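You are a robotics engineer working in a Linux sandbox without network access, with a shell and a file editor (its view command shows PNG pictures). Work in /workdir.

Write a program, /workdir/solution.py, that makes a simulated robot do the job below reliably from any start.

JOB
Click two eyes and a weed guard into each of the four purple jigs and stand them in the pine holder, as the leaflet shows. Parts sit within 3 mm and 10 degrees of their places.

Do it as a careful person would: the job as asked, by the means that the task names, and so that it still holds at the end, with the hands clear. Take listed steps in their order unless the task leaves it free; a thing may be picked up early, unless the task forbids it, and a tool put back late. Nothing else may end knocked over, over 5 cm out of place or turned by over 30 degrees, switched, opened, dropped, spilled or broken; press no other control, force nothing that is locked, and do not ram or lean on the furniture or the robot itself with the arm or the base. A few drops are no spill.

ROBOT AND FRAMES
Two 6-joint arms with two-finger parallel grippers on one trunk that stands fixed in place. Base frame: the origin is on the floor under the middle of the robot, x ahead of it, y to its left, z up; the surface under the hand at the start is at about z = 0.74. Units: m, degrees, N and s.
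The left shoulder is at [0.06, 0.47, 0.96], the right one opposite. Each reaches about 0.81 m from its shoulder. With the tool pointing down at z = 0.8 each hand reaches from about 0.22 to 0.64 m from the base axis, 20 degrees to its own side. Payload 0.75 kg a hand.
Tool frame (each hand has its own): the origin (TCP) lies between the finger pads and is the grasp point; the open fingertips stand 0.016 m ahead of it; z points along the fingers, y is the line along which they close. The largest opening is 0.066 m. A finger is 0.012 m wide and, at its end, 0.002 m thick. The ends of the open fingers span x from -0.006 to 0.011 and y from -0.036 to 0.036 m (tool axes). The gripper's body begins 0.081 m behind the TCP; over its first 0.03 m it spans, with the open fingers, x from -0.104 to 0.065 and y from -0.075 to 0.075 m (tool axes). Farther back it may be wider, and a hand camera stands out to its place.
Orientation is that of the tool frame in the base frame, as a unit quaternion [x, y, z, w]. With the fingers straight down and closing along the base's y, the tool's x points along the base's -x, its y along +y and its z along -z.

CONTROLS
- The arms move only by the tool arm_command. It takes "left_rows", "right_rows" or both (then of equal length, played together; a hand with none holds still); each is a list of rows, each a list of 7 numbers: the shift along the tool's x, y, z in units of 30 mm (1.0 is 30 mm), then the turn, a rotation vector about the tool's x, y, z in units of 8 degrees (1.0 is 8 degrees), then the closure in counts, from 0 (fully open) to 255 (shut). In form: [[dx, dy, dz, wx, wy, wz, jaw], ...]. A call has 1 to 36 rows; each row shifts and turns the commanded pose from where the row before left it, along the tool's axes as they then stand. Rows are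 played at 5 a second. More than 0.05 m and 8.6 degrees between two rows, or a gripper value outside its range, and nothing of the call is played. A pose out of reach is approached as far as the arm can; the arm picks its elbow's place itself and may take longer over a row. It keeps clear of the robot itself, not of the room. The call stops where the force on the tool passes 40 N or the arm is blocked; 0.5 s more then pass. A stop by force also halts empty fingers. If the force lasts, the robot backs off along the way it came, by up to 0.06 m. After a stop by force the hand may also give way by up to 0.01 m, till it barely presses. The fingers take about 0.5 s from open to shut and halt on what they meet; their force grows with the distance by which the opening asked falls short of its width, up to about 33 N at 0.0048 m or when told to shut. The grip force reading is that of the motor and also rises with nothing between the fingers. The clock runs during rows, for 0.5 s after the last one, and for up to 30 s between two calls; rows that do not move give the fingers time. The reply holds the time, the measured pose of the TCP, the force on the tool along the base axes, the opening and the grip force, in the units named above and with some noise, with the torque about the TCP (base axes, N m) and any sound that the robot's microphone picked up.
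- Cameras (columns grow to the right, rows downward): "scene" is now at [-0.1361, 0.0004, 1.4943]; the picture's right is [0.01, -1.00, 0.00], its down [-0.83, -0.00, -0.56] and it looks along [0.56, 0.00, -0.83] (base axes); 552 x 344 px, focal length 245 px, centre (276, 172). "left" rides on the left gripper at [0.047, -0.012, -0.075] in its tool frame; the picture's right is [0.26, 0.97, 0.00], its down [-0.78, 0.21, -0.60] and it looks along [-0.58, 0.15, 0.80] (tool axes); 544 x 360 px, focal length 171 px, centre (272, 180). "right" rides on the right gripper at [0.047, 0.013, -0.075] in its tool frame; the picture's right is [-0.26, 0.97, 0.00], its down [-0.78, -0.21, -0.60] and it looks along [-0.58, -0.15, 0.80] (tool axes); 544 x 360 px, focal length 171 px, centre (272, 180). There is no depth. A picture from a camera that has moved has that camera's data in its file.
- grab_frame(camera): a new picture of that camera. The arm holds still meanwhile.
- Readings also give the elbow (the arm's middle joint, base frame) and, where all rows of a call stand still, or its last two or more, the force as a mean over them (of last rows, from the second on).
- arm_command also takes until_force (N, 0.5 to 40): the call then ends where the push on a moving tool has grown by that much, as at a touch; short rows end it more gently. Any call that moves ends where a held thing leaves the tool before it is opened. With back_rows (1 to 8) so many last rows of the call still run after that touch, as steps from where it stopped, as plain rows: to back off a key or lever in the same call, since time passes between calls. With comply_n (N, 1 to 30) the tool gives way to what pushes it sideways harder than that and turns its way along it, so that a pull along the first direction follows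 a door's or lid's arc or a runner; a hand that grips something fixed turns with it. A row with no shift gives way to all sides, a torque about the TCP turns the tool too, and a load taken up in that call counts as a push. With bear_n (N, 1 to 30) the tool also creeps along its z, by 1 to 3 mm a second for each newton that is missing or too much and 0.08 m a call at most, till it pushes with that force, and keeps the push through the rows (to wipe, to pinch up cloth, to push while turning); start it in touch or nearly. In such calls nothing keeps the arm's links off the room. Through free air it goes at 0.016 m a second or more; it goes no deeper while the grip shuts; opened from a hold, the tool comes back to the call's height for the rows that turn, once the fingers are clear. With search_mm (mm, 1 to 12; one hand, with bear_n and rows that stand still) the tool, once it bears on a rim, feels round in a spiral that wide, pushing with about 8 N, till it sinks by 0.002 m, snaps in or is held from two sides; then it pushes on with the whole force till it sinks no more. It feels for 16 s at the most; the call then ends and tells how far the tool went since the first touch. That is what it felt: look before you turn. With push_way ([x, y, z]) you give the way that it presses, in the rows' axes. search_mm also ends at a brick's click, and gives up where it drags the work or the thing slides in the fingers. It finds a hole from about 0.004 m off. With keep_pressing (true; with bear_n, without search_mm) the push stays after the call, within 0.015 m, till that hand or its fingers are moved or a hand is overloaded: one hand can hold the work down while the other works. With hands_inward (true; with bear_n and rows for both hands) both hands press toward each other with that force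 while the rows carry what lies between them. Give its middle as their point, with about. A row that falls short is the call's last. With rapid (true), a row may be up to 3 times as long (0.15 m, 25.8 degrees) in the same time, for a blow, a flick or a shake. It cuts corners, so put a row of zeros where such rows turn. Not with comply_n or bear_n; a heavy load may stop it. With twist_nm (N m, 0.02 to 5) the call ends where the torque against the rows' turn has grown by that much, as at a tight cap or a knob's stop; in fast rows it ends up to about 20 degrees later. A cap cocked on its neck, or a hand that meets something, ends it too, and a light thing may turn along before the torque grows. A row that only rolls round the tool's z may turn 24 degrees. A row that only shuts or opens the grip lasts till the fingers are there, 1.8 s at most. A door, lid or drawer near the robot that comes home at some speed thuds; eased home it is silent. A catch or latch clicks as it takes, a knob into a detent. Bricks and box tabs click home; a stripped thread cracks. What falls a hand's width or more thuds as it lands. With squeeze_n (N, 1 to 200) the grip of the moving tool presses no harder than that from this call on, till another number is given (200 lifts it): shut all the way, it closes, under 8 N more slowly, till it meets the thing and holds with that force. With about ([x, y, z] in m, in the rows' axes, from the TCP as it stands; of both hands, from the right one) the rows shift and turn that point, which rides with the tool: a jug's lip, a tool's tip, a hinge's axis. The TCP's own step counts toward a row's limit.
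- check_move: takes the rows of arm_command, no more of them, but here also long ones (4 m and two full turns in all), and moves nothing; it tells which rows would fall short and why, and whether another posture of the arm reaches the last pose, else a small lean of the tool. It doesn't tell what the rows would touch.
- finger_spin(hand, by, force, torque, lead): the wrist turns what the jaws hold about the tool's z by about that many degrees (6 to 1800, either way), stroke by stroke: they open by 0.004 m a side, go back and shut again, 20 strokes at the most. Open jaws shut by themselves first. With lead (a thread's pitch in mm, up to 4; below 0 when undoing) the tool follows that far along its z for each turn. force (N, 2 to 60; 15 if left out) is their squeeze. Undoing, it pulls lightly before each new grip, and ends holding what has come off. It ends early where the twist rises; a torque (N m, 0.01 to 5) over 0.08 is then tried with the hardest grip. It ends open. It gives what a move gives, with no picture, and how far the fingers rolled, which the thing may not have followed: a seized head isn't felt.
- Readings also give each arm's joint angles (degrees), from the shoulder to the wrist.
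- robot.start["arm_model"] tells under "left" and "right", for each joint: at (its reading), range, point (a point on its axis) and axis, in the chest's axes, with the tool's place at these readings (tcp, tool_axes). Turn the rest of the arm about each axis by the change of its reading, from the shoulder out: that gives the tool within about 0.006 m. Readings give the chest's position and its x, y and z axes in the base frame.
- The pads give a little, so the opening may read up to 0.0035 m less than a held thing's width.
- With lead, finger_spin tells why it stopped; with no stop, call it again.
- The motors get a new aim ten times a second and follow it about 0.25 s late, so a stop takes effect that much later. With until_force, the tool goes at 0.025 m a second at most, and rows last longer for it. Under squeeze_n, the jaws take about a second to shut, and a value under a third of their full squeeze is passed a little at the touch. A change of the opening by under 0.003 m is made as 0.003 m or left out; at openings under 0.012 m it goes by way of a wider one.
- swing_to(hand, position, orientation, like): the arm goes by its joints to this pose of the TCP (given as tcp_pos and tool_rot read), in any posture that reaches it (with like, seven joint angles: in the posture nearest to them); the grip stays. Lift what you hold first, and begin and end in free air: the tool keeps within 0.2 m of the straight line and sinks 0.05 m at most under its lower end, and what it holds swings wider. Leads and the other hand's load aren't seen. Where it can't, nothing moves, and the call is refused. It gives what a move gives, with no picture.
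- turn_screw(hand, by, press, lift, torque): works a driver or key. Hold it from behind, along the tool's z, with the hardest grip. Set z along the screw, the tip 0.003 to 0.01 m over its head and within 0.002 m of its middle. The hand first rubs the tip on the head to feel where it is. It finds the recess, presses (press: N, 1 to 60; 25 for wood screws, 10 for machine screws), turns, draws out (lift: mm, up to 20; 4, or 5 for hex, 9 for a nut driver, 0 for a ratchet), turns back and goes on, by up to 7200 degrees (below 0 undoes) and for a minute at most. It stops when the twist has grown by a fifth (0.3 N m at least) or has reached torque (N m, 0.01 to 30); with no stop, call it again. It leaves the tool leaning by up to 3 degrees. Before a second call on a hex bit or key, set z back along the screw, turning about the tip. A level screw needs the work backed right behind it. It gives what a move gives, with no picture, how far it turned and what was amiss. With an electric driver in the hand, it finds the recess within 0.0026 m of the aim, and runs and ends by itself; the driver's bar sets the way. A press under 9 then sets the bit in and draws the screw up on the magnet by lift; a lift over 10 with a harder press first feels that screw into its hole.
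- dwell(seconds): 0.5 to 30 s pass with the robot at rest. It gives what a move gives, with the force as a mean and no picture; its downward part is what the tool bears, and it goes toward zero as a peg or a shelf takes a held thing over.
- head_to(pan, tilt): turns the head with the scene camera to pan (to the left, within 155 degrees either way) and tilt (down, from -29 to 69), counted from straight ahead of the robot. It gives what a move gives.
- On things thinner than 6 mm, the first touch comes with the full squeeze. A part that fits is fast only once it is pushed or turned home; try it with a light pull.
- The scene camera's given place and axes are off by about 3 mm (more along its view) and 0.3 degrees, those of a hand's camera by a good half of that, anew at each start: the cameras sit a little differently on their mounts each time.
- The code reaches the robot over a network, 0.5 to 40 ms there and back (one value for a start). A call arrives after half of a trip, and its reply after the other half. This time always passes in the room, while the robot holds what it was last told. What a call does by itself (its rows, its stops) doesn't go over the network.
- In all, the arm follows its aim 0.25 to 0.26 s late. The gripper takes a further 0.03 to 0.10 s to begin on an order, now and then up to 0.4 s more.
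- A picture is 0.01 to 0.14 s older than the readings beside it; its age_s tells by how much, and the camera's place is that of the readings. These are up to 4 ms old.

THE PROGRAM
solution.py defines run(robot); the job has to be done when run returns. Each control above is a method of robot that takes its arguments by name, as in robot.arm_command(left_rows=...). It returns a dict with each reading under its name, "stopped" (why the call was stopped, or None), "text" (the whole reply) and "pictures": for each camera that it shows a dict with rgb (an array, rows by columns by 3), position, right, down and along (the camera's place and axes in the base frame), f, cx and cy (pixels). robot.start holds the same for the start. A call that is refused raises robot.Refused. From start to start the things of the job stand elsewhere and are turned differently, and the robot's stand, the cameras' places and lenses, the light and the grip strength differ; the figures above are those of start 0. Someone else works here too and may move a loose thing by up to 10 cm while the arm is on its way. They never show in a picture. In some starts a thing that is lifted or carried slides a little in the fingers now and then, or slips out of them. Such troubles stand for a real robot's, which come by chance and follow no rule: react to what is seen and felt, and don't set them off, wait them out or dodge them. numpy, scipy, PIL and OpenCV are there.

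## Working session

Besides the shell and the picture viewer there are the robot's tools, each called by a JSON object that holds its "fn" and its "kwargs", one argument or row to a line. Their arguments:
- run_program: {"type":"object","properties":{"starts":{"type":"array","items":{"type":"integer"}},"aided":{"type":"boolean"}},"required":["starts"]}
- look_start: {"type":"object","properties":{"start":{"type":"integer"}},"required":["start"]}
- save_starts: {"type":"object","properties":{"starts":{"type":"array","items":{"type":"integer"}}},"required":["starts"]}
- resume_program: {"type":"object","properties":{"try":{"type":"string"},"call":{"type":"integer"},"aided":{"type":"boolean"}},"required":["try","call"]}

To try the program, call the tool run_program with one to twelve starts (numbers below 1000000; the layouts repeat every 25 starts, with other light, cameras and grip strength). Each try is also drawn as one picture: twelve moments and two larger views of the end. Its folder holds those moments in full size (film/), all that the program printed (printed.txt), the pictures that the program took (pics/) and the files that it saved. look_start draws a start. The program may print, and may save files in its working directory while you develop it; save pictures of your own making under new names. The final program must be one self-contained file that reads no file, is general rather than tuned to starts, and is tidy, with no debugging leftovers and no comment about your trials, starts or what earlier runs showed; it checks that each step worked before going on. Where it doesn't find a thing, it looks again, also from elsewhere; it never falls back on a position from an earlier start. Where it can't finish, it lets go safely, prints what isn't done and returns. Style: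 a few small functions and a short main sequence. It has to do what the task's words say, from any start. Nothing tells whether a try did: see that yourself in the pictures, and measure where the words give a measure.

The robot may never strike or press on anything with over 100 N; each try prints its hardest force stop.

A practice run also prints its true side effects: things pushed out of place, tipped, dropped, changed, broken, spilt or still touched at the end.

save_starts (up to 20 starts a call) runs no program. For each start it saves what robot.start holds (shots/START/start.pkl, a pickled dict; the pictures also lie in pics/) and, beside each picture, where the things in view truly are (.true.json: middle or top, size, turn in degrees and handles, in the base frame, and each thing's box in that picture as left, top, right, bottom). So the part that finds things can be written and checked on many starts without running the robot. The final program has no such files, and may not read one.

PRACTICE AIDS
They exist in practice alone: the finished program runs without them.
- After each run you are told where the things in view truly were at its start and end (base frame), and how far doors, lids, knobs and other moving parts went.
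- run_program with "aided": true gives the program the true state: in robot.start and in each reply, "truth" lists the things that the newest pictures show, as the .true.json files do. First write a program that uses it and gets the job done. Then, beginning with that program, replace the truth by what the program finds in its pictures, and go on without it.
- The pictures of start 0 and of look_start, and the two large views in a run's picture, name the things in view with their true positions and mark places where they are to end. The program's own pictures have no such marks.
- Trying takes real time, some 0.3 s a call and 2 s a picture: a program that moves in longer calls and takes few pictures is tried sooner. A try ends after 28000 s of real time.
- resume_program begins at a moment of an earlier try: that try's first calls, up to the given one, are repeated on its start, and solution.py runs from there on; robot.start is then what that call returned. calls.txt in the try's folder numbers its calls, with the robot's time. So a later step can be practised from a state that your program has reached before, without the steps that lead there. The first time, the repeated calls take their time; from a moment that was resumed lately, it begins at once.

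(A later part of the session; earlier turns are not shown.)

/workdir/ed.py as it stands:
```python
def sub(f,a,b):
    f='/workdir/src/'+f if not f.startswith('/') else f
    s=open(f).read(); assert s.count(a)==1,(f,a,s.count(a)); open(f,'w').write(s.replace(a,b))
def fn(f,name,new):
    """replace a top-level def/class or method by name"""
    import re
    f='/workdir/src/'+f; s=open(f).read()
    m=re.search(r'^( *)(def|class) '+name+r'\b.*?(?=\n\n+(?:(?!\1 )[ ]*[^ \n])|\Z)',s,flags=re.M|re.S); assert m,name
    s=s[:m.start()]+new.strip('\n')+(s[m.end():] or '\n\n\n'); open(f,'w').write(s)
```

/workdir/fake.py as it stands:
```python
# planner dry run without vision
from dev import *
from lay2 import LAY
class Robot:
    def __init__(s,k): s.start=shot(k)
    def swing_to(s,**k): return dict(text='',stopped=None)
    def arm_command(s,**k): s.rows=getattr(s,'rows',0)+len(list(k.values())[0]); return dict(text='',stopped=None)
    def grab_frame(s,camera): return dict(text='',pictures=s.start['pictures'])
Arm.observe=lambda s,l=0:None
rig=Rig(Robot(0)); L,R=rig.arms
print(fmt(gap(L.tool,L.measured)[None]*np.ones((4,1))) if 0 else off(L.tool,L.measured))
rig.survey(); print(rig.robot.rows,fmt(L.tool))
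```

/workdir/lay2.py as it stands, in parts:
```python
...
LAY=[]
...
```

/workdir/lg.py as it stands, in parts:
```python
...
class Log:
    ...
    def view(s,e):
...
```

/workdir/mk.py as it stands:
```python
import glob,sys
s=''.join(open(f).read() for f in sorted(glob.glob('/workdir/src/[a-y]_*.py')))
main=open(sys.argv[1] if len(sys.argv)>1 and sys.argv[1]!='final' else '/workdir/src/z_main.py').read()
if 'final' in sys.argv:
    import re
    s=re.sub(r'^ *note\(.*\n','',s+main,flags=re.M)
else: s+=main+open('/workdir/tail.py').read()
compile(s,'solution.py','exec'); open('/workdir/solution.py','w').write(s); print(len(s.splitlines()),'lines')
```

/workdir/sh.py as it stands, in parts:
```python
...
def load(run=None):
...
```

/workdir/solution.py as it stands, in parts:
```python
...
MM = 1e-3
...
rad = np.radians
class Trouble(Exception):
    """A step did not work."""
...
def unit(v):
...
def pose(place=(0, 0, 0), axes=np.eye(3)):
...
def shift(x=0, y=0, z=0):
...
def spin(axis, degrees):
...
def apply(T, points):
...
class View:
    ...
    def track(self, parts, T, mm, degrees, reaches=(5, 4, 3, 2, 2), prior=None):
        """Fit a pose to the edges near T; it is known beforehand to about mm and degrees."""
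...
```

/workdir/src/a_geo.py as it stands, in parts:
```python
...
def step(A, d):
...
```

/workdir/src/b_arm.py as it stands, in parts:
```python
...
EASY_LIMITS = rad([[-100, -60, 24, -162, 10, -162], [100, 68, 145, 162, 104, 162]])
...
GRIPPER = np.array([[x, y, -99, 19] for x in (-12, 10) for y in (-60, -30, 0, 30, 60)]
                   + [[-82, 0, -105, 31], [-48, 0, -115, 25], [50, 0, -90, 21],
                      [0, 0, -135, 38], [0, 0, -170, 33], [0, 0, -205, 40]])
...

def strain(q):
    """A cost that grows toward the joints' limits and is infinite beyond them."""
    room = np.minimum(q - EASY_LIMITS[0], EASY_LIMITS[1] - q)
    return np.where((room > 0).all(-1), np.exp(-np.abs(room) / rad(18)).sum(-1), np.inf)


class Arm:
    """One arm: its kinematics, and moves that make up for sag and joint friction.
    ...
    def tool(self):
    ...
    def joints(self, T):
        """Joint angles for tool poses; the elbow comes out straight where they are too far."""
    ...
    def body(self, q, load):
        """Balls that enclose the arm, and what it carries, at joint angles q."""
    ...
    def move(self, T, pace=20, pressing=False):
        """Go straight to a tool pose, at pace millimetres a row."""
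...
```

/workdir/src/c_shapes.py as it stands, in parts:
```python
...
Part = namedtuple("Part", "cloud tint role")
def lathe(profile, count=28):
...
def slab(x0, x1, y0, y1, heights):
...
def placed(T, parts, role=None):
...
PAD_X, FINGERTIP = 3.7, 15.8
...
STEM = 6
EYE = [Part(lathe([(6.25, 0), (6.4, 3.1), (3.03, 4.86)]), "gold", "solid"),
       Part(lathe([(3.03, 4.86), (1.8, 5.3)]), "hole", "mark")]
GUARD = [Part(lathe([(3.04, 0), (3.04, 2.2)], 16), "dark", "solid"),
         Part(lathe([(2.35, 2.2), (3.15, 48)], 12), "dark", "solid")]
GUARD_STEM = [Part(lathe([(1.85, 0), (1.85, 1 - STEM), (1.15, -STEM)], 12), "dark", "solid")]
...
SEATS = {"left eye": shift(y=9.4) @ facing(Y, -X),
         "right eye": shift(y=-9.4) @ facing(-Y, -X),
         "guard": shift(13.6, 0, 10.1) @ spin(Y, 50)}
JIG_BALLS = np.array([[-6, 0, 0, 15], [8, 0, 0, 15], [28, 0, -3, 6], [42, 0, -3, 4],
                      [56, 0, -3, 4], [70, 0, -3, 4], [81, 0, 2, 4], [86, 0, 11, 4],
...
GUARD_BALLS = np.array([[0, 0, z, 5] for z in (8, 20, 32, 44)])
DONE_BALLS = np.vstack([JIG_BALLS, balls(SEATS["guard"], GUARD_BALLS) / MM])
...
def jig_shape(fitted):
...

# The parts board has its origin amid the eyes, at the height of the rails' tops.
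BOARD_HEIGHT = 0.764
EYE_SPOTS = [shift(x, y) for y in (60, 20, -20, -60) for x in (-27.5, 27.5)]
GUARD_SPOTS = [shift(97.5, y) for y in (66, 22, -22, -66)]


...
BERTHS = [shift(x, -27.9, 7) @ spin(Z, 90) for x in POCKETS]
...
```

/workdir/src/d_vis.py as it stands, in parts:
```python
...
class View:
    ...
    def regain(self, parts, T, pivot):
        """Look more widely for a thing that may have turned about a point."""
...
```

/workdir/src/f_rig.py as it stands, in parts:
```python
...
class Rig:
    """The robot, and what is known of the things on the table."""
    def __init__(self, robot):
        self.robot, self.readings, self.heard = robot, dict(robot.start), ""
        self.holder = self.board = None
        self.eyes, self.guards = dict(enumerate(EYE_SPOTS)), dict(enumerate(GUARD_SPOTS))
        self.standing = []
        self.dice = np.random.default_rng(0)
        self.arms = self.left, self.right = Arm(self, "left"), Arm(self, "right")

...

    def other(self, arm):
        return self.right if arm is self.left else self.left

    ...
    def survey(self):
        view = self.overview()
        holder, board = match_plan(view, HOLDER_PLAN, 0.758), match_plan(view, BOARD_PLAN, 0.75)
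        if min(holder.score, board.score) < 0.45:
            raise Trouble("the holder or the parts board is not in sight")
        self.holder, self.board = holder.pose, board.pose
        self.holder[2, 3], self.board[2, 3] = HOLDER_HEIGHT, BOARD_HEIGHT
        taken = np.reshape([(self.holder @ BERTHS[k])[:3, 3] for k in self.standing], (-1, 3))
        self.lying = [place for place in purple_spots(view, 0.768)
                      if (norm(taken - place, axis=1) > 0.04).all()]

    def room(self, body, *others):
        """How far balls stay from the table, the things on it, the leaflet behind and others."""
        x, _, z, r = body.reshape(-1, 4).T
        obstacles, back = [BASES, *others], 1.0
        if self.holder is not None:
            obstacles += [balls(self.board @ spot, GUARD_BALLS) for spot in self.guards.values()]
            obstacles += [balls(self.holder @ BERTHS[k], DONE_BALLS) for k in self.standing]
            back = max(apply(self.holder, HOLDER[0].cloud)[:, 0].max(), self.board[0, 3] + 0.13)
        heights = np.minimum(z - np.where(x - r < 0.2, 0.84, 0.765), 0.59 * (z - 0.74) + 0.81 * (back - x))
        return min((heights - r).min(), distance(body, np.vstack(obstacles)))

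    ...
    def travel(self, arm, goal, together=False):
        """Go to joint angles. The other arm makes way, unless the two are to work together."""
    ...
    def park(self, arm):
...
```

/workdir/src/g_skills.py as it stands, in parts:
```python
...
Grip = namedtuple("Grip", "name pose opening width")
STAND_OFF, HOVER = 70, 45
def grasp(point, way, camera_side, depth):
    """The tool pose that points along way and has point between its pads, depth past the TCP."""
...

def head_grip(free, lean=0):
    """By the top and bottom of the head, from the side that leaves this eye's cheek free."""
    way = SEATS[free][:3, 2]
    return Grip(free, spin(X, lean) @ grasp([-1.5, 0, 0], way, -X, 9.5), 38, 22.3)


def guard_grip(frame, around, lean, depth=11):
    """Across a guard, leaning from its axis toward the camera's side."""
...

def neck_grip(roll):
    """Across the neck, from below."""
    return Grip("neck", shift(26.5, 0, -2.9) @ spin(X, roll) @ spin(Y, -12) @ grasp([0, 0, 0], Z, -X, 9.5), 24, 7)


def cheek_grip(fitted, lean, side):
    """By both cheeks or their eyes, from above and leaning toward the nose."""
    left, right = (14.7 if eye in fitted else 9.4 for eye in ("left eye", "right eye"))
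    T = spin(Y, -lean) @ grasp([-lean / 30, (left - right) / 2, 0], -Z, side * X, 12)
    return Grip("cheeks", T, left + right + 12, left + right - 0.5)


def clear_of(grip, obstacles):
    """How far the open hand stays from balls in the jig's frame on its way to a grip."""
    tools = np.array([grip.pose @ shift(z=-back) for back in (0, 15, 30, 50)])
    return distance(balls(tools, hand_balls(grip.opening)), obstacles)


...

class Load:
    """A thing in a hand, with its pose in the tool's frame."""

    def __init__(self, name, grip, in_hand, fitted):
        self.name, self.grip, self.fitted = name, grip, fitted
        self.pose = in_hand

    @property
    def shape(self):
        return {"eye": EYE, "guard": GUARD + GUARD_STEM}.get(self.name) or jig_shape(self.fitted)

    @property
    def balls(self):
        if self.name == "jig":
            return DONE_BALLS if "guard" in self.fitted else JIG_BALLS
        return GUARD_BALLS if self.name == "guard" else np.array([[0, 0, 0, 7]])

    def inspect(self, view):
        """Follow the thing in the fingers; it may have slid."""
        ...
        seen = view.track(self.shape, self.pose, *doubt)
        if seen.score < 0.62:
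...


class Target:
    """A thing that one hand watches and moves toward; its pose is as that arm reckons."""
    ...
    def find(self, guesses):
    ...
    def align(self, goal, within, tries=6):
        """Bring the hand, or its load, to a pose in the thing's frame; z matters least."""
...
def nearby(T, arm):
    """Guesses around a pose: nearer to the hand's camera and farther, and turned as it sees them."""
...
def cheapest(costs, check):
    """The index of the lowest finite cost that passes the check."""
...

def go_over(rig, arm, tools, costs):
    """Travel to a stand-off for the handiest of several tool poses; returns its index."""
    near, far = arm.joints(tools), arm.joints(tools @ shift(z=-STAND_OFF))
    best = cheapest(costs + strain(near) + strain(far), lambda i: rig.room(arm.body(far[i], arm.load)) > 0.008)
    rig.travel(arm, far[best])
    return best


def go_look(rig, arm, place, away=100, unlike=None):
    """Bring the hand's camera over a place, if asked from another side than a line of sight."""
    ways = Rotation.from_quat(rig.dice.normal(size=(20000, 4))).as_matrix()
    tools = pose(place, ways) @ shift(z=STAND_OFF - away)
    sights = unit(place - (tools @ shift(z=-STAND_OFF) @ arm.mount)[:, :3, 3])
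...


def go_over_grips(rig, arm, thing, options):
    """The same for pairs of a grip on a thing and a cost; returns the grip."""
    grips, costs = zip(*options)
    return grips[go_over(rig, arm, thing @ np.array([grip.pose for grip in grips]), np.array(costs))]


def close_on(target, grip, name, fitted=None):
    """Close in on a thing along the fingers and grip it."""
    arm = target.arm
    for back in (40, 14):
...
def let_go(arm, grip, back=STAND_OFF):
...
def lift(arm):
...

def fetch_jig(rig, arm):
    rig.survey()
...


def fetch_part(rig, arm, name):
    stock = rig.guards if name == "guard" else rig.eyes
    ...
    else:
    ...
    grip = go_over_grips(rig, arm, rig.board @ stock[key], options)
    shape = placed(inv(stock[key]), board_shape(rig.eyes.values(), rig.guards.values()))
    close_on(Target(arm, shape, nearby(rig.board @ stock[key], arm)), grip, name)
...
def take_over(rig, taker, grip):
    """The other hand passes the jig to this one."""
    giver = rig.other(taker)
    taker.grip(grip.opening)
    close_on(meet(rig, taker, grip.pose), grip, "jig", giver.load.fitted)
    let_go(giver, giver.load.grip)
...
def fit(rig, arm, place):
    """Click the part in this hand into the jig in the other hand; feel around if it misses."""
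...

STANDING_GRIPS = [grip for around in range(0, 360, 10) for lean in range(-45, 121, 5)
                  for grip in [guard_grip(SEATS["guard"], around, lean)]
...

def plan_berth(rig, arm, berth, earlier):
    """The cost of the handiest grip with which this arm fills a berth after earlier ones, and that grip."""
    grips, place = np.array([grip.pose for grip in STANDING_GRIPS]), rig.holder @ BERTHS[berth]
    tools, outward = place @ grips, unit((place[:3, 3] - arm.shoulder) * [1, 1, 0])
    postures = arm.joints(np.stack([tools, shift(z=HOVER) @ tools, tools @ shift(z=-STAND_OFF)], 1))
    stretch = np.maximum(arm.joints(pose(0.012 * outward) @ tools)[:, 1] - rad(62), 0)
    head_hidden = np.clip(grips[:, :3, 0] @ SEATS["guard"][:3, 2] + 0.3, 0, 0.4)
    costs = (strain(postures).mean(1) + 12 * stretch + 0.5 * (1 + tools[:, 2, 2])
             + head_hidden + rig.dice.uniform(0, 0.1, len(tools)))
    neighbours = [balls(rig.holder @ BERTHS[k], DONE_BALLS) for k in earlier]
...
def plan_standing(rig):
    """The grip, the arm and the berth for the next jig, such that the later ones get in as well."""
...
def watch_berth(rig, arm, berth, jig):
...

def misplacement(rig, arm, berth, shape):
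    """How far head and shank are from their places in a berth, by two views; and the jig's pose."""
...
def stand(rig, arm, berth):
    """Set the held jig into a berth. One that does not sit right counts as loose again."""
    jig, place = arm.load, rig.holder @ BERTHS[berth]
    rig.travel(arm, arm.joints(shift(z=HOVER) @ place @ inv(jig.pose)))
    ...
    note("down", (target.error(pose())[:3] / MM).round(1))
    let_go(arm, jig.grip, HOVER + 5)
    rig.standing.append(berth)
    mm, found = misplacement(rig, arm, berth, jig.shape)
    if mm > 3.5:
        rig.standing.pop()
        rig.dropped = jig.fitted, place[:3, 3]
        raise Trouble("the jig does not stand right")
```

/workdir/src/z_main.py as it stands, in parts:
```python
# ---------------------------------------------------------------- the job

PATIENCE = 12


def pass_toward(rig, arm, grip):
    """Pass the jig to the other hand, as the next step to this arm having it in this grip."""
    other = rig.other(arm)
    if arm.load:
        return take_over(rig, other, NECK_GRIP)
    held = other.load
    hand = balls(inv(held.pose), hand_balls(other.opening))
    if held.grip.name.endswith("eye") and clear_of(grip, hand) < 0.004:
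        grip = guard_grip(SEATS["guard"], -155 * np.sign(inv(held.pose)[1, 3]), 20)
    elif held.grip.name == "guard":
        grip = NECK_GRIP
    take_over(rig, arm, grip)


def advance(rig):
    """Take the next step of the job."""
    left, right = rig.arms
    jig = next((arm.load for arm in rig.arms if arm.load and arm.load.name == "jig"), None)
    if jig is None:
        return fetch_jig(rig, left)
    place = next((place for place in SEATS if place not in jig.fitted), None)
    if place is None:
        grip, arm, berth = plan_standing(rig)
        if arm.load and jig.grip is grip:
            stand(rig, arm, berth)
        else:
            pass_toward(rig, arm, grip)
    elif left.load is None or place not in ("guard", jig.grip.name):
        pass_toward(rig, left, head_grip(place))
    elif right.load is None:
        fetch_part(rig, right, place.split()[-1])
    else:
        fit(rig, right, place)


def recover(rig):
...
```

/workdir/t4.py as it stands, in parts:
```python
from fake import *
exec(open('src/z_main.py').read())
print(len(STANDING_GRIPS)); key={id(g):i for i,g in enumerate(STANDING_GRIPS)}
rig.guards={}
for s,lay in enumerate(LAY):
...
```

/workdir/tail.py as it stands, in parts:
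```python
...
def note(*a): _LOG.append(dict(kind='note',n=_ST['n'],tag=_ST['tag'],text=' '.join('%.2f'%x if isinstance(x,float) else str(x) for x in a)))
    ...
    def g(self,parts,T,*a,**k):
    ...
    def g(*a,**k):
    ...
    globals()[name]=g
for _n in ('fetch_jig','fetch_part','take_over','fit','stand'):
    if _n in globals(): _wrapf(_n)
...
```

```bash
cd /workdir && python - <<'E'
from ed import *
F='g_skills.py'
fn('b_arm.py','strain','''
def strain(q):
    """A cost that grows toward the joints' limits and the end of the reach, and is infinite beyond."""
    room = np.minimum(q - EASY_LIMITS[0], EASY_LIMITS[1] - q)
    cost = np.exp(-np.abs(room) / rad(18)).sum(-1) + 12 * np.maximum(q[..., 1] - rad(58), 0)
    return np.where((room > 0).all(-1), cost, np.inf)
''')
sub(F,'''    tools, outward = place @ grips, unit((place[:3, 3] - arm.shoulder) * [1, 1, 0])
''','''    tools = place @ grips
''')
sub(F,'''    stretch = np.maximum(arm.joints(pose(0.012 * outward) @ tools)[:, 1] - rad(62), 0)
''','''    low_view = np.clip(0.5 + (tools @ arm.mount)[:, 2, 2], 0, 1)
''')
sub(F,'''    costs = (strain(postures).mean(1) + 12 * stretch + 0.5 * (1 + tools[:, 2, 2])
             + head_hidden + rig.dice.uniform(0, 0.1, len(tools)))''','''    costs = (strain(postures) @ [0.7, 0.15, 0.15] + 0.3 * (1 + tools[:, 2, 2]) + head_hidden + 0.7 * low_view
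             + rig.dice.uniform(0, 0.1, len(tools)))''')
fn(F,'head_grip','''
def head_grip(free, lean=0, swing=0):
    """By the top and bottom of the head, from the side that leaves this eye's cheek free."""
    T = spin(X, lean) @ spin(Z, swing) @ grasp([-1.5, 0, 0], SEATS[free][:3, 2], -X, 9.5 + abs(lean) / 10)
    return Grip(free, T, 38 - abs(lean) / 4, 22.3 + abs(lean) / 20)
''')
fn(F,'neck_grip','''
def neck_grip(roll, lean=12, depth=9.5, opening=24):
    """Across the neck, from below if not rolled about it, leaning toward the hook."""
    T = shift(26.5, 0, -2.9) @ spin(X, roll) @ spin(Y, -lean) @ grasp([0, 0, 0], Z, -X, depth)
    return Grip("neck", T, opening, 7)
''')
sub(F,"grasp([-lean / 30, (left - right) / 2, 0], -Z, side * X, 12)","grasp([0, (left - right) / 2, 0], -Z, side * X, 11)")
sub(F,'''def clear_of(grip, obstacles):''','''def clear_of(grip, obstacles):''')
s=open('src/'+F).read()
a=s.index('STANDING_GRIPS = ['); b=s.index('def plan_berth')
blk=s[a:b]; s=s[:a]+s[b:]
s=s.replace('class Load:',blk+'class Load:').replace('STANDING_GRIPS','GUARD_GRIPS')
open('src/'+F,'w').write(s)
fn(F,'go_over','''
def go_over(rig, arm, tools, costs):
    """Travel to a stand-off for the handiest of several tool poses; returns its index."""
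    near, far = arm.joints(tools), arm.joints(tools @ shift(z=-STAND_OFF))

    def free(i):
        return min(rig.room(arm.body(far[i], arm.load)), rig.room(balls(tools[i], GRIPPER))) > 0.005

    best = cheapest(costs + strain(near) + strain(far), free)
    rig.travel(arm, far[best])
    return best
''')
sub(F,"tools = pose(place, ways) @ shift(z=STAND_OFF - away)","tools = pose(place, ways) @ shift(-30, 0, STAND_OFF - away)")
fn(F,'go_over_grips','''
def go_over_grips(rig, arm, thing, options):
    """The same for pairs of a grip on a thing and a cost; opens the fingers and returns the grip."""
    grips, costs = zip(*options)
    tools = thing @ np.array([grip.pose for grip in grips])
    grip = grips[go_over(rig, arm, tools, costs + 2 * (1 + tools[:, 2, 2]) + np.abs(tools[:, 2, 1]))]
    arm.grip(grip.opening)
    return grip
''')
fn(F,'fetch_jig','''
def pick_up(rig, arm, place, name, resting, options, fitted=None):
    """Find a loose thing that rests near a place in one of these attitudes, and grip it."""
    go_look(rig, arm, place)
    guesses = [pose(place) @ spin(Z, yaw) @ T for T in resting for yaw in range(0, 360, 15)]
    target = Target(arm, shape_of(name, fitted), guesses)
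    grip = go_over_grips(rig, arm, target.pose, options)
    target.find(nearby(target.pose, arm))
    close_on(target, grip, name, fitted)


def fetch_jig(rig):
    """Lift the jig that was left lying, or else the nearest new one."""
    rig.survey()
    fitted, near = rig.dropped or (set(), [0, 0.3, 0.76])
    if not rig.lying:
        raise Trouble("no loose jig is in sight")
    place = min(rig.lying, key=lambda place: norm(place - near))
    to_left, to_right = (norm((place - arm.shoulder)[:2]) for arm in rig.arms)
    arm = rig.left if to_left < max(0.62, to_right - 0.06) else rig.right
    if "guard" in fitted:
        options = [(grip, 0) for grip in GUARD_GRIPS]
    elif arm is rig.right:
        options = [(neck_grip(roll, lean, 12, 17), 0) for roll in range(0, 360, 10) for lean in range(-10, 41, 10)]
    else:
        options = [(head_grip(eye, lean, swing), abs(lean) / 15 + abs(swing) / 30) for eye in EYES
                   for lean in range(-15, 16, 5) for swing in range(-30, 31, 10)]
        options += [(cheek_grip(fitted, lean, side), 0) for lean in range(-20, 41, 10) for side in (1, -1)]
    put_back(rig, arm)
    pick_up(rig, arm, place, "jig", [spin(X, -90), spin(X, 90), pose()], options, fitted)
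    rig.dropped = None
    lift(arm)
''')
sub(F,'''    @property
    def shape(self):
        return {"eye": EYE, "guard": GUARD + GUARD_STEM}.get(self.name) or jig_shape(self.fitted)
''','''    @property
    def shape(self):
        return shape_of(self.name, self.fitted)
''')
sub('c_shapes.py','''# The parts board has''','''def shape_of(name, fitted):
    return jig_shape(fitted) if name == "jig" else EYE if name == "eye" else GUARD + GUARD_STEM


# The parts board has''')
sub('c_shapes.py','''JIG_BALLS =''','''EYES = ("left eye", "right eye")
JIG_BALLS =''')
sub(F,'for eye in ("left eye", "right eye"))','for eye in EYES)')
sub('c_shapes.py','''EYE_SPOTS = [shift(x, y) for y in (60, 20, -20, -60) for x in (-27.5, 27.5)]
GUARD_SPOTS = [shift(97.5, y) for y in (66, 22, -22, -66)]
''','''SPOTS = {"eye": [shift(x, y) for y in (60, 20, -20, -60) for x in (-27.5, 27.5)],
         "guard": [shift(97.5, y) for y in (66, 22, -22, -66)]}
''')
fn('c_shapes.py','board_shape','''
def board_shape(stock):
    parts = [Part(slab(-72.5, 147.5, -99.7, 99.7, (-24, -12.4)), "wood", "mark")]
    for name, shape in (("eye", EYE), ("guard", GUARD)):
        for k, spot in enumerate(SPOTS[name]):
            parts += placed(spot, shape if k in stock[name] else [Part(lathe([(2.3, 0)], 12), "hole", "mark")])
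    return parts
''')
fn(F,'fetch_part','''
def watch_spot(rig, arm, spot):
    return Target(arm, placed(inv(spot), board_shape(rig.stock)), nearby(rig.board @ spot, arm))


def fetch_part(rig, arm, name):
    key = min(rig.stock[name])
    spot = SPOTS[name][key]
    if name == "guard":
        options = [(guard_grip(pose(), 180 + yaw, lean), abs(yaw) / 200 + lean / 60)
                   for yaw in range(-45, 46, 15) for lean in (20, 30, 45)]
    else:
        options = [(rim_grip(yaw), cost) for yaw, cost in ((180, 0), (0, 1))]
    grip = go_over_grips(rig, arm, rig.board @ spot, options)
    close_on(watch_spot(rig, arm, spot), grip, name)
    rig.stock[name].remove(key)
    lift(arm)


def put_back(rig, arm):
    """Free a hand of its eye or guard, if it has one, by setting that into a hole of the board."""
    part = arm.load
    if part is None:
        return
    key = max(set(range(len(SPOTS[part.name]))) - rig.stock[part.name])
    spot = SPOTS[part.name][key]
    turns = spin(Z, np.arange(0, 360, 15))
    tools = rig.board @ spot @ turns @ inv(part.pose)
    turned = turns[go_over(rig, arm, tools, 3 * (1 + tools[:, 2, 2]))]
    target = watch_spot(rig, arm, spot)
    for height, within in ((25, 3), (STEM + 3, 0.6)):
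        target.align(shift(z=height) @ turned, within)
    arm.move(target.pose @ shift(z=-1) @ turned @ inv(part.pose), pace=2)
    rig.stock[part.name].add(key)
    let_go(arm, part.grip)
''')
sub(F,'''def neck_grip(''','''def rim_grip(around):
    """By an eye's rim, from the side of its dome."""
    return Grip("rim", spin(Z, around) @ grasp([0, 0, 0], -Z, X, FINGERTIP + 0.5), 24, 11.5)


def neck_grip(''')
sub(F,'''    giver = rig.other(taker)
    taker.grip(grip.opening)''','''    giver = rig.other(taker)
    put_back(rig, taker)
    taker.grip(grip.opening)''')
sub(F,'''    rig.standing.append(berth)
    mm, found = misplacement(rig, arm, berth, jig.shape)
    if mm > 3.5:
        rig.standing.pop()
        rig.dropped = jig.fitted, place[:3, 3]
        raise Trouble("the jig does not stand right")
''','''    rig.standing.append(berth)
''')
sub(F,'''    let_go(arm, jig.grip, HOVER + 5)
    rig.standing.append(berth)
''','''    rig.plan, rig.unchecked = None, (arm, berth)
    rig.standing.append(berth)
    let_go(arm, jig.grip, HOVER + 5)
''')
sub(F,'''    """Set the held jig into a berth. One that does not sit right counts as loose again."""
''','''    """Set the held jig into a berth."""
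''')
fn(F,'misplacement','''
def check_berth(rig, arm, berth):
    """Fix head and shank of a jig from two sides. One that does not sit right counts as loose again."""
    shape, place = jig_shape(SEATS), rig.holder @ BERTHS[berth]
    marks = np.array([[0, 0, 0], [54, 0, -3]]) * MM
    across, pull, sight, scores = 0.02 * np.eye(3), 0, None, []
    for _ in range(2):
        go_look(rig, arm, apply(place, marks).mean(0), unlike=sight)
        target = watch_berth(rig, arm, berth, shape)
        wanted = inv(arm.tool) @ target.pose
        seen = target.view.track(shape, wanted, 3, 6)
        if seen.score < 0.65:
            seen = target.view.regain(shape, wanted, wanted[:3, 3])
        found = apply(inv(wanted) @ seen.pose, marks)
        rays = unit(found - (inv(wanted) @ arm.mount)[:3, 3])
        blind = np.eye(3) - rays[:, :, None] * rays[:, None]
        across, pull = across + blind, pull + blind @ (found - marks)[..., None]
        sight = place[:3, :3] @ unit(rays.sum(0))
        scores.append(seen.score)
        note("view", seen.score, target.best_score, sight.round(2))
    note("stands", (solve(across, pull)[..., 0] / MM).round(1).ravel())
    rig.unchecked, arm.engaged = None, False
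    if min(scores) < 0.45 or norm(solve(across, pull), axis=1).max() > 3.5 * MM:
        rig.standing.remove(berth)
        rig.dropped = set(SEATS), place[:3, 3]
        raise Trouble("the jig does not stand right")
''')
G='f_rig.py'
sub(G,'''        self.eyes, self.guards = dict(enumerate(EYE_SPOTS)), dict(enumerate(GUARD_SPOTS))
        self.standing = []
''','''        self.stock = {name: set(range(len(spots))) for name, spots in SPOTS.items()}
        self.standing, self.lying = [], []
        self.plan = self.unchecked = self.dropped = None
''')
sub(G,"for spot in self.guards.values()]","for spot in [SPOTS['guard'][k] for k in self.stock['guard']]]")
sub(G,"balls(self.board @ spot, GUARD_BALLS) for spot in [SPOTS['guard'][k] for k in self.stock['guard']]]",'balls(self.board @ SPOTS["guard"][k], GUARD_BALLS) for k in self.stock["guard"]]')
sub(G,"> 0.04).all()]","> 0.028).all()]")
sub(G,'''    def other(self, arm):''','''    @property
    def jig_hand(self):
        return next((arm for arm in self.arms if arm.load and arm.load.name == "jig"), None)

    def other(self, arm):''')
open('src/z_main.py','w').write('''# ---------------------------------------------------------------- the job

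MOST_STEPS, MOST_TROUBLES = 120, 12


def pass_toward(rig, arm, grip):
    """Pass the jig to the other hand, as the next step to this arm having it in this grip."""
    giver = rig.jig_hand
    jig = giver.load
    between = [neck_grip(roll) for roll in (35, -35, 0)] + [head_grip(eye) for eye in EYES]
    if "guard" in jig.fitted:
        between.insert(3, guard_grip(SEATS["guard"], -np.copysign(155, inv(jig.pose)[1, 3]), 20))
    for count in (1, 3) if giver is arm else (0, 2):
        for way in permutations(between, count):
            chain = [jig.grip, *way, grip]
            if all(map(go_together, chain, chain[1:])):
                return take_over(rig, rig.other(giver), chain[1])
    raise Trouble("the jig cannot be passed on")


def assemble(rig, jig):
    """Take the next step toward the eyes and then the guard being in the jig."""
    missing = [place for place in SEATS if place not in jig.fitted]
    place = jig.grip.name if jig.grip.name in missing else missing[0]
    sides = EYES if place == "guard" else [place]
    if rig.jig_hand is not rig.left or jig.grip.name not in sides:
        pass_toward(rig, rig.left, head_grip(sides[-1]))
    elif rig.right.load is None:
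        fetch_part(rig, rig.right, place.split()[-1])
    else:
        fit(rig, rig.right, place)


def advance(rig):
    """Take the next step of the job."""
    hand = rig.jig_hand
    if rig.unchecked:
        check_berth(rig, *rig.unchecked)
    elif hand is None:
        fetch_jig(rig)
    elif len(hand.load.fitted) < len(SEATS):
        assemble(rig, hand.load)
    else:
        grip, arm, berth = rig.plan = rig.plan or plan_standing(rig)
        if hand is arm and hand.load.grip is grip:
            stand(rig, arm, berth)
        else:
            pass_toward(rig, arm, grip)


def recover(rig):
    """Get the hands free after a step that failed, and look at the table anew."""
    rig.plan = None
    for arm in rig.arms:
        if arm.has_lost_load:
            note("LOST", arm.name, arm.load.name)
            if arm.load.name == "jig":
                rig.dropped = arm.load.fitted, arm.tool[:3, 3]
            arm.load = None
    for arm in rig.arms:
        if arm.engaged:
            arm.engaged = False
            arm.move(shift(z=HOVER) @ arm.tool if arm is rig.jig_hand else arm.tool @ shift(z=-50), pace=8)
    rig.survey()


def run(robot):
    rig, troubles, upset = Rig(robot), 0, False
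    for _ in range(MOST_STEPS):
        if troubles == MOST_TROUBLES or (len(rig.standing) == len(BERTHS) and not rig.unchecked):
            break
        try:
            if upset:
                recover(rig)
            upset = False
            advance(rig)
        except (Trouble, robot.Refused) as trouble:
            print("Trying again:", trouble)
            troubles, upset = troubles + 1, True
    for arm in rig.arms:
        rig.park(arm)
    print(len(rig.standing), "jigs stand in the holder")
''')
sub('/workdir/tail.py',"('fetch_jig','fetch_part','take_over','fit','stand')","('fetch_jig','fetch_part','take_over','fit','stand','check_berth','put_back')")
s=open('t4.py').read().replace('STANDING_GRIPS','GUARD_GRIPS').replace("rig.guards={}","rig.stock['guard']=set()"); open('t4.py','w').write(s)
E
python mk.py && python -m pyflakes solution.py 2>/dev/null | head; python t4.py | tail -25 | sed -n '4p;6,8p;11p;14p;16p;22,23p'
```

```text
1332 lines
 3 2l 1.0 t28 l-25 a-160 q46/73 | 3l 1.0 t26 l-25 a-170 q48/67 | 1r 0.7 t24 l 55 a -30 q49/67 | 0r 0.5 t22 l 70 a -10 q43/77
 5 0l 2.5 t48 l 90 a  30 q62/49 | 1l 1.1 t30 l 75 a  20 q58/50 | 2l 0.7 t26 l 70 a  20 q50/65 | 3l 0.5 t26 l 60 a  30 q47/71
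 6 1l 2.2 t42 l 10 a  30 q63/46 | 0r 1.4 t30 l 25 a -30 q60/46 | 2l 1.1 t34 l 20 a  30 q56/56 | 3l 1.2 t34 l 20 a  30 q51/66
 7 0l 2.9 t48 l 90 a  30 q64/46 | 1l 1.4 t39 l 85 a  20 q57/56 | 2r 0.7 t30 l 25 a  30 q49/68 | 3r 0.5 t30 l 20 a  10 q42/82
10 1r 1.3 t34 l-20 a 150 q54/60 | 0r 1.3 t34 l-20 a 150 q54/60 | 2l 0.7 t26 l 60 a  30 q49/67 | 3l 0.5 t16 l 45 a  20 q40/81
13 0r 1.7 t42 l 10 a  30 q60/52 | 1l 1.1 t36 l 75 a  30 q57/54 | 2l 0.6 t26 l 70 a  20 q48/69 | 3l 0.4 t13 l 60 a  10 q41/78
15 2r 1.3 t40 l 80 a  30 q57/55 | 1l 0.9 t30 l 75 a -20 q56/54 | 3r 0.8 t29 l 65 a  30 q53/60 | 0l 0.7 t26 l 70 a -20 q53/59
21 3r 3.6 t57 l100 a -30 q66/47 | 2l 1.7 t23 l 50 a -30 q61/41 | 1l 0.6 t17 l 40 a -20 q49/64 | 0l 0.4 t30 l 20 a -10 q42/83
22 3r 3.1 t58 l105 a -20 q63/53 | 2r 1.5 t46 l 95 a -10 q58/57 | 1l 0.7 t23 l 40 a -30 q48/68 | 0l 0.5 t24 l 30 a -20 q39/85
```

```bash
cd /workdir && python - <<'E'
from ed import *
F='g_skills.py'
fn(F,'plan_berth','''
def plan_berth(rig, arm, berth, earlier):
    """The cost of the handiest grip with which this arm fills a berth after earlier ones, and that grip."""
    grips, place = np.array([grip.pose for grip in GUARD_GRIPS]), rig.holder @ BERTHS[berth]
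    tools, outward = place @ grips, unit((place[:3, 3] - arm.shoulder) * [1, 1, 0])
    postures = arm.joints(np.stack([tools, shift(z=HOVER) @ tools, tools @ shift(z=-STAND_OFF)], 1))
    at_worst = arm.joints(step(place, np.r_[0.008 * outward, rad(4) * np.cross(Z, outward)]) @ grips)
    head_hidden = np.clip(grips[:, :3, 0] @ SEATS["guard"][:3, 2] + 0.3, 0, 0.4)
    low_view = np.clip(0.5 + (tools @ arm.mount)[:, 2, 2], 0, 1)
    costs = (strain(postures).mean(1) + 10 * np.maximum(at_worst[:, 1] - rad(63), 0) + head_hidden
             + 0.3 * (1 + tools[:, 2, 2]) + 0.7 * low_view + rig.dice.uniform(0, 0.1, len(tools)))
    neighbours = [balls(rig.holder @ BERTHS[k], DONE_BALLS) for k in earlier]
    best = cheapest(costs, lambda i: rig.room(arm.body(postures[i], None), *neighbours) > 0.008)
    return costs[best], GUARD_GRIPS[best]
''')
E
python mk.py;  python t4.py | tail -25 | sed -n '4p;6,8p;11p;14p;16p;22,23p'
cat > /tmp/h.py <<'E'
import sys; sys.path.insert(0,'/workdir')
from fake import *
exec(open('/workdir/src/z_main.py').read())
def take_over(rig,t,g):
    o=rig.other(t); t.load=Load('jig',g,inv(g.pose),o.load.fitted); o.load=None; return t.name[0]+':'+g.name+str(g.pose[:3,2].round(1))
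for start,fit_,arm,want in ((head_grip('left eye'),set(),L,head_grip('right eye')),(head_grip('right eye'),set(SEATS),L,guard_grip(SEATS['guard'],180,80)),(head_grip('right eye'),set(SEATS),R,guard_grip(SEATS['guard'],180,80)),(head_grip('right eye'),set(SEATS),R,guard_grip(SEATS['guard'],200,20)),(cheek_grip(set(),10,1),set(),L,head_grip('left eye')),(guard_grip(SEATS['guard'],180,80),set(SEATS),R,guard_grip(SEATS['guard'],160,70))):
    R.load=None; L.load=Load('jig',start,inv(start.pose),fit_); out=[]
    while not(arm.load and arm.load.grip is want): out.append(pass_toward(rig,arm,want))
    print(start.name,out)
L.load=R.load=None
for s in (7,21,2):
    h=LAY[s]['holder']; rig.holder=pose([*h['centre'][:2],.764])@spin(Z,h['yaw'])
    for b,arm in ((0,L),(3,R if s==21 else L)):
        p=(rig.holder@BERTHS[b]@shift(27))[:3,3]; sg=None; t0=time.time()
        for _ in range(2):
            go_look(rig,arm,p,unlike=sg); s2=unit(p-(arm.tool@arm.mount)[:3,3]); print(s,b,np.degrees(arm.q).round(),s2,'' if sg is None else np.degrees(np.arccos(sg@s2)).round(),round(time.time()-t0,1)); sg=s2
E
python /tmp/h.py | tail -18
```

```text
1333 lines
 3 2l 0.9 t28 l-25 a-160 q46/73 | 3l 1.0 t26 l-25 a-170 q48/67 | 1r 0.6 t24 l 55 a -30 q49/67 | 0r 0.4 t22 l 70 a -10 q43/77
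 5 0l 2.5 t57 l100 a  30 q61/57 | 1l 1.1 t35 l 80 a  20 q56/56 | 2l 0.6 t26 l 70 a  20 q50/65 | 3l 0.5 t26 l 60 a  30 q47/71
 6 1l 2.0 t59 l 10 a 160 q61/60 | 0r 2.2 t30 l 25 a -30 q60/46 | 2l 1.0 t34 l 20 a  30 q56/56 | 3l 1.1 t34 l 20 a  30 q51/66
 7 0l 3.1 t58 l105 a  20 q63/53 | 1l 1.3 t39 l 85 a  20 q57/56 | 2r 0.6 t30 l 25 a  30 q49/68 | 3r 0.5 t30 l 20 a  10 q42/82
10 1r 1.2 t34 l-20 a 150 q54/60 | 0r 1.2 t34 l-20 a 150 q54/60 | 2l 0.6 t26 l 60 a  30 q49/67 | 3l 0.4 t16 l 45 a  20 q40/81
13 0r 1.6 t50 l  0 a  20 q59/58 | 1l 1.1 t36 l 75 a  30 q57/54 | 2l 0.6 t26 l 70 a  20 q48/69 | 3l 0.4 t13 l 60 a  10 q41/78
15 2r 1.2 t40 l 80 a  30 q57/55 | 1l 0.8 t30 l 75 a -20 q56/54 | 3r 0.7 t29 l 65 a  30 q53/60 | 0l 0.6 t26 l 70 a -20 q53/59
21 3r 4.4 t57 l100 a -30 q66/47 | 2r 2.0 t57 l100 a -30 q60/60 | 1l 0.5 t17 l 40 a -20 q49/64 | 0l 0.4 t30 l 20 a -10 q42/83
22 3r 3.4 t58 l105 a -20 q63/53 | 2r 1.4 t46 l 95 a -10 q58/57 | 1l 0.6 t23 l 40 a -30 q48/68 | 0l 0.4 t24 l 30 a -20 q39/85
left eye ['r:neck[-0.2  0.   1. ]', 'l:right eye[ 0. -1.  0.]']
right eye ['r:neck[-0.2  0.6  0.8]', 'l:guard[ 0.5 -0.  -0.9]']
right eye ['r:guard[-0.5  0.1 -0.8]', 'l:neck[-0.2 -0.6  0.8]', 'r:guard[ 0.5 -0.  -0.9]']
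right eye ['r:guard[-0.5  0.1 -0.9]']
cheeks ['r:neck[-0.2 -0.6  0.8]', 'l:left eye[0. 1. 0.]']
guard ['r:neck[-0.2 -0.6  0.8]', 'l:left eye[0. 1. 0.]', 'r:guard[ 0.3 -0.3 -0.9]']
7 0 [ -38.   47.   68.    4.   27. -129.] [ 0.46 -0.27 -0.84]  0.1
7 0 [ -29.   49.   84. -121.   31.  138.] [ 0.56 -0.78 -0.28] 45.0 0.1
7 3 [ -45.   39.   74.  -19.   49. -101.] [ 0.04 -0.3  -0.95]  0.1
7 3 [ -68.   44.   67.   41.   60. -116.] [ 0.65  0.1  -0.75] 45.0 0.1
21 0 [-40.  32.  82.  -5.  57. -92.] [ 0.09 -0.04 -1.  ]  0.0
21 0 [-25.  36.  88. -52.  58.  69.] [-0.03 -0.72 -0.69] 44.0 0.1
21 3 [  44.   48.   72.  -17.   18. -126.] [ 0.47  0.47 -0.75]  0.1
21 3 [ 51.  51.  74. -97.  31. 129.] [ 0.91  0.17 -0.38] 38.0 0.1
2 0 [ -29.   36.   76.   -5.   57. -106.] [ 0.11 -0.06 -0.99]  0.0
2 0 [-14.  38.  85. -58.  53.  68.] [ 0.2  -0.73 -0.65] 45.0 0.1
2 3 [-44.  25.  93.  -5.  63. -44.] [ 0.03  0.02 -1.  ]  0.0
2 3 [-28.  23. 106. -44.  63. 104.] [-0.28 -0.62 -0.73] 45.0 0.1
```

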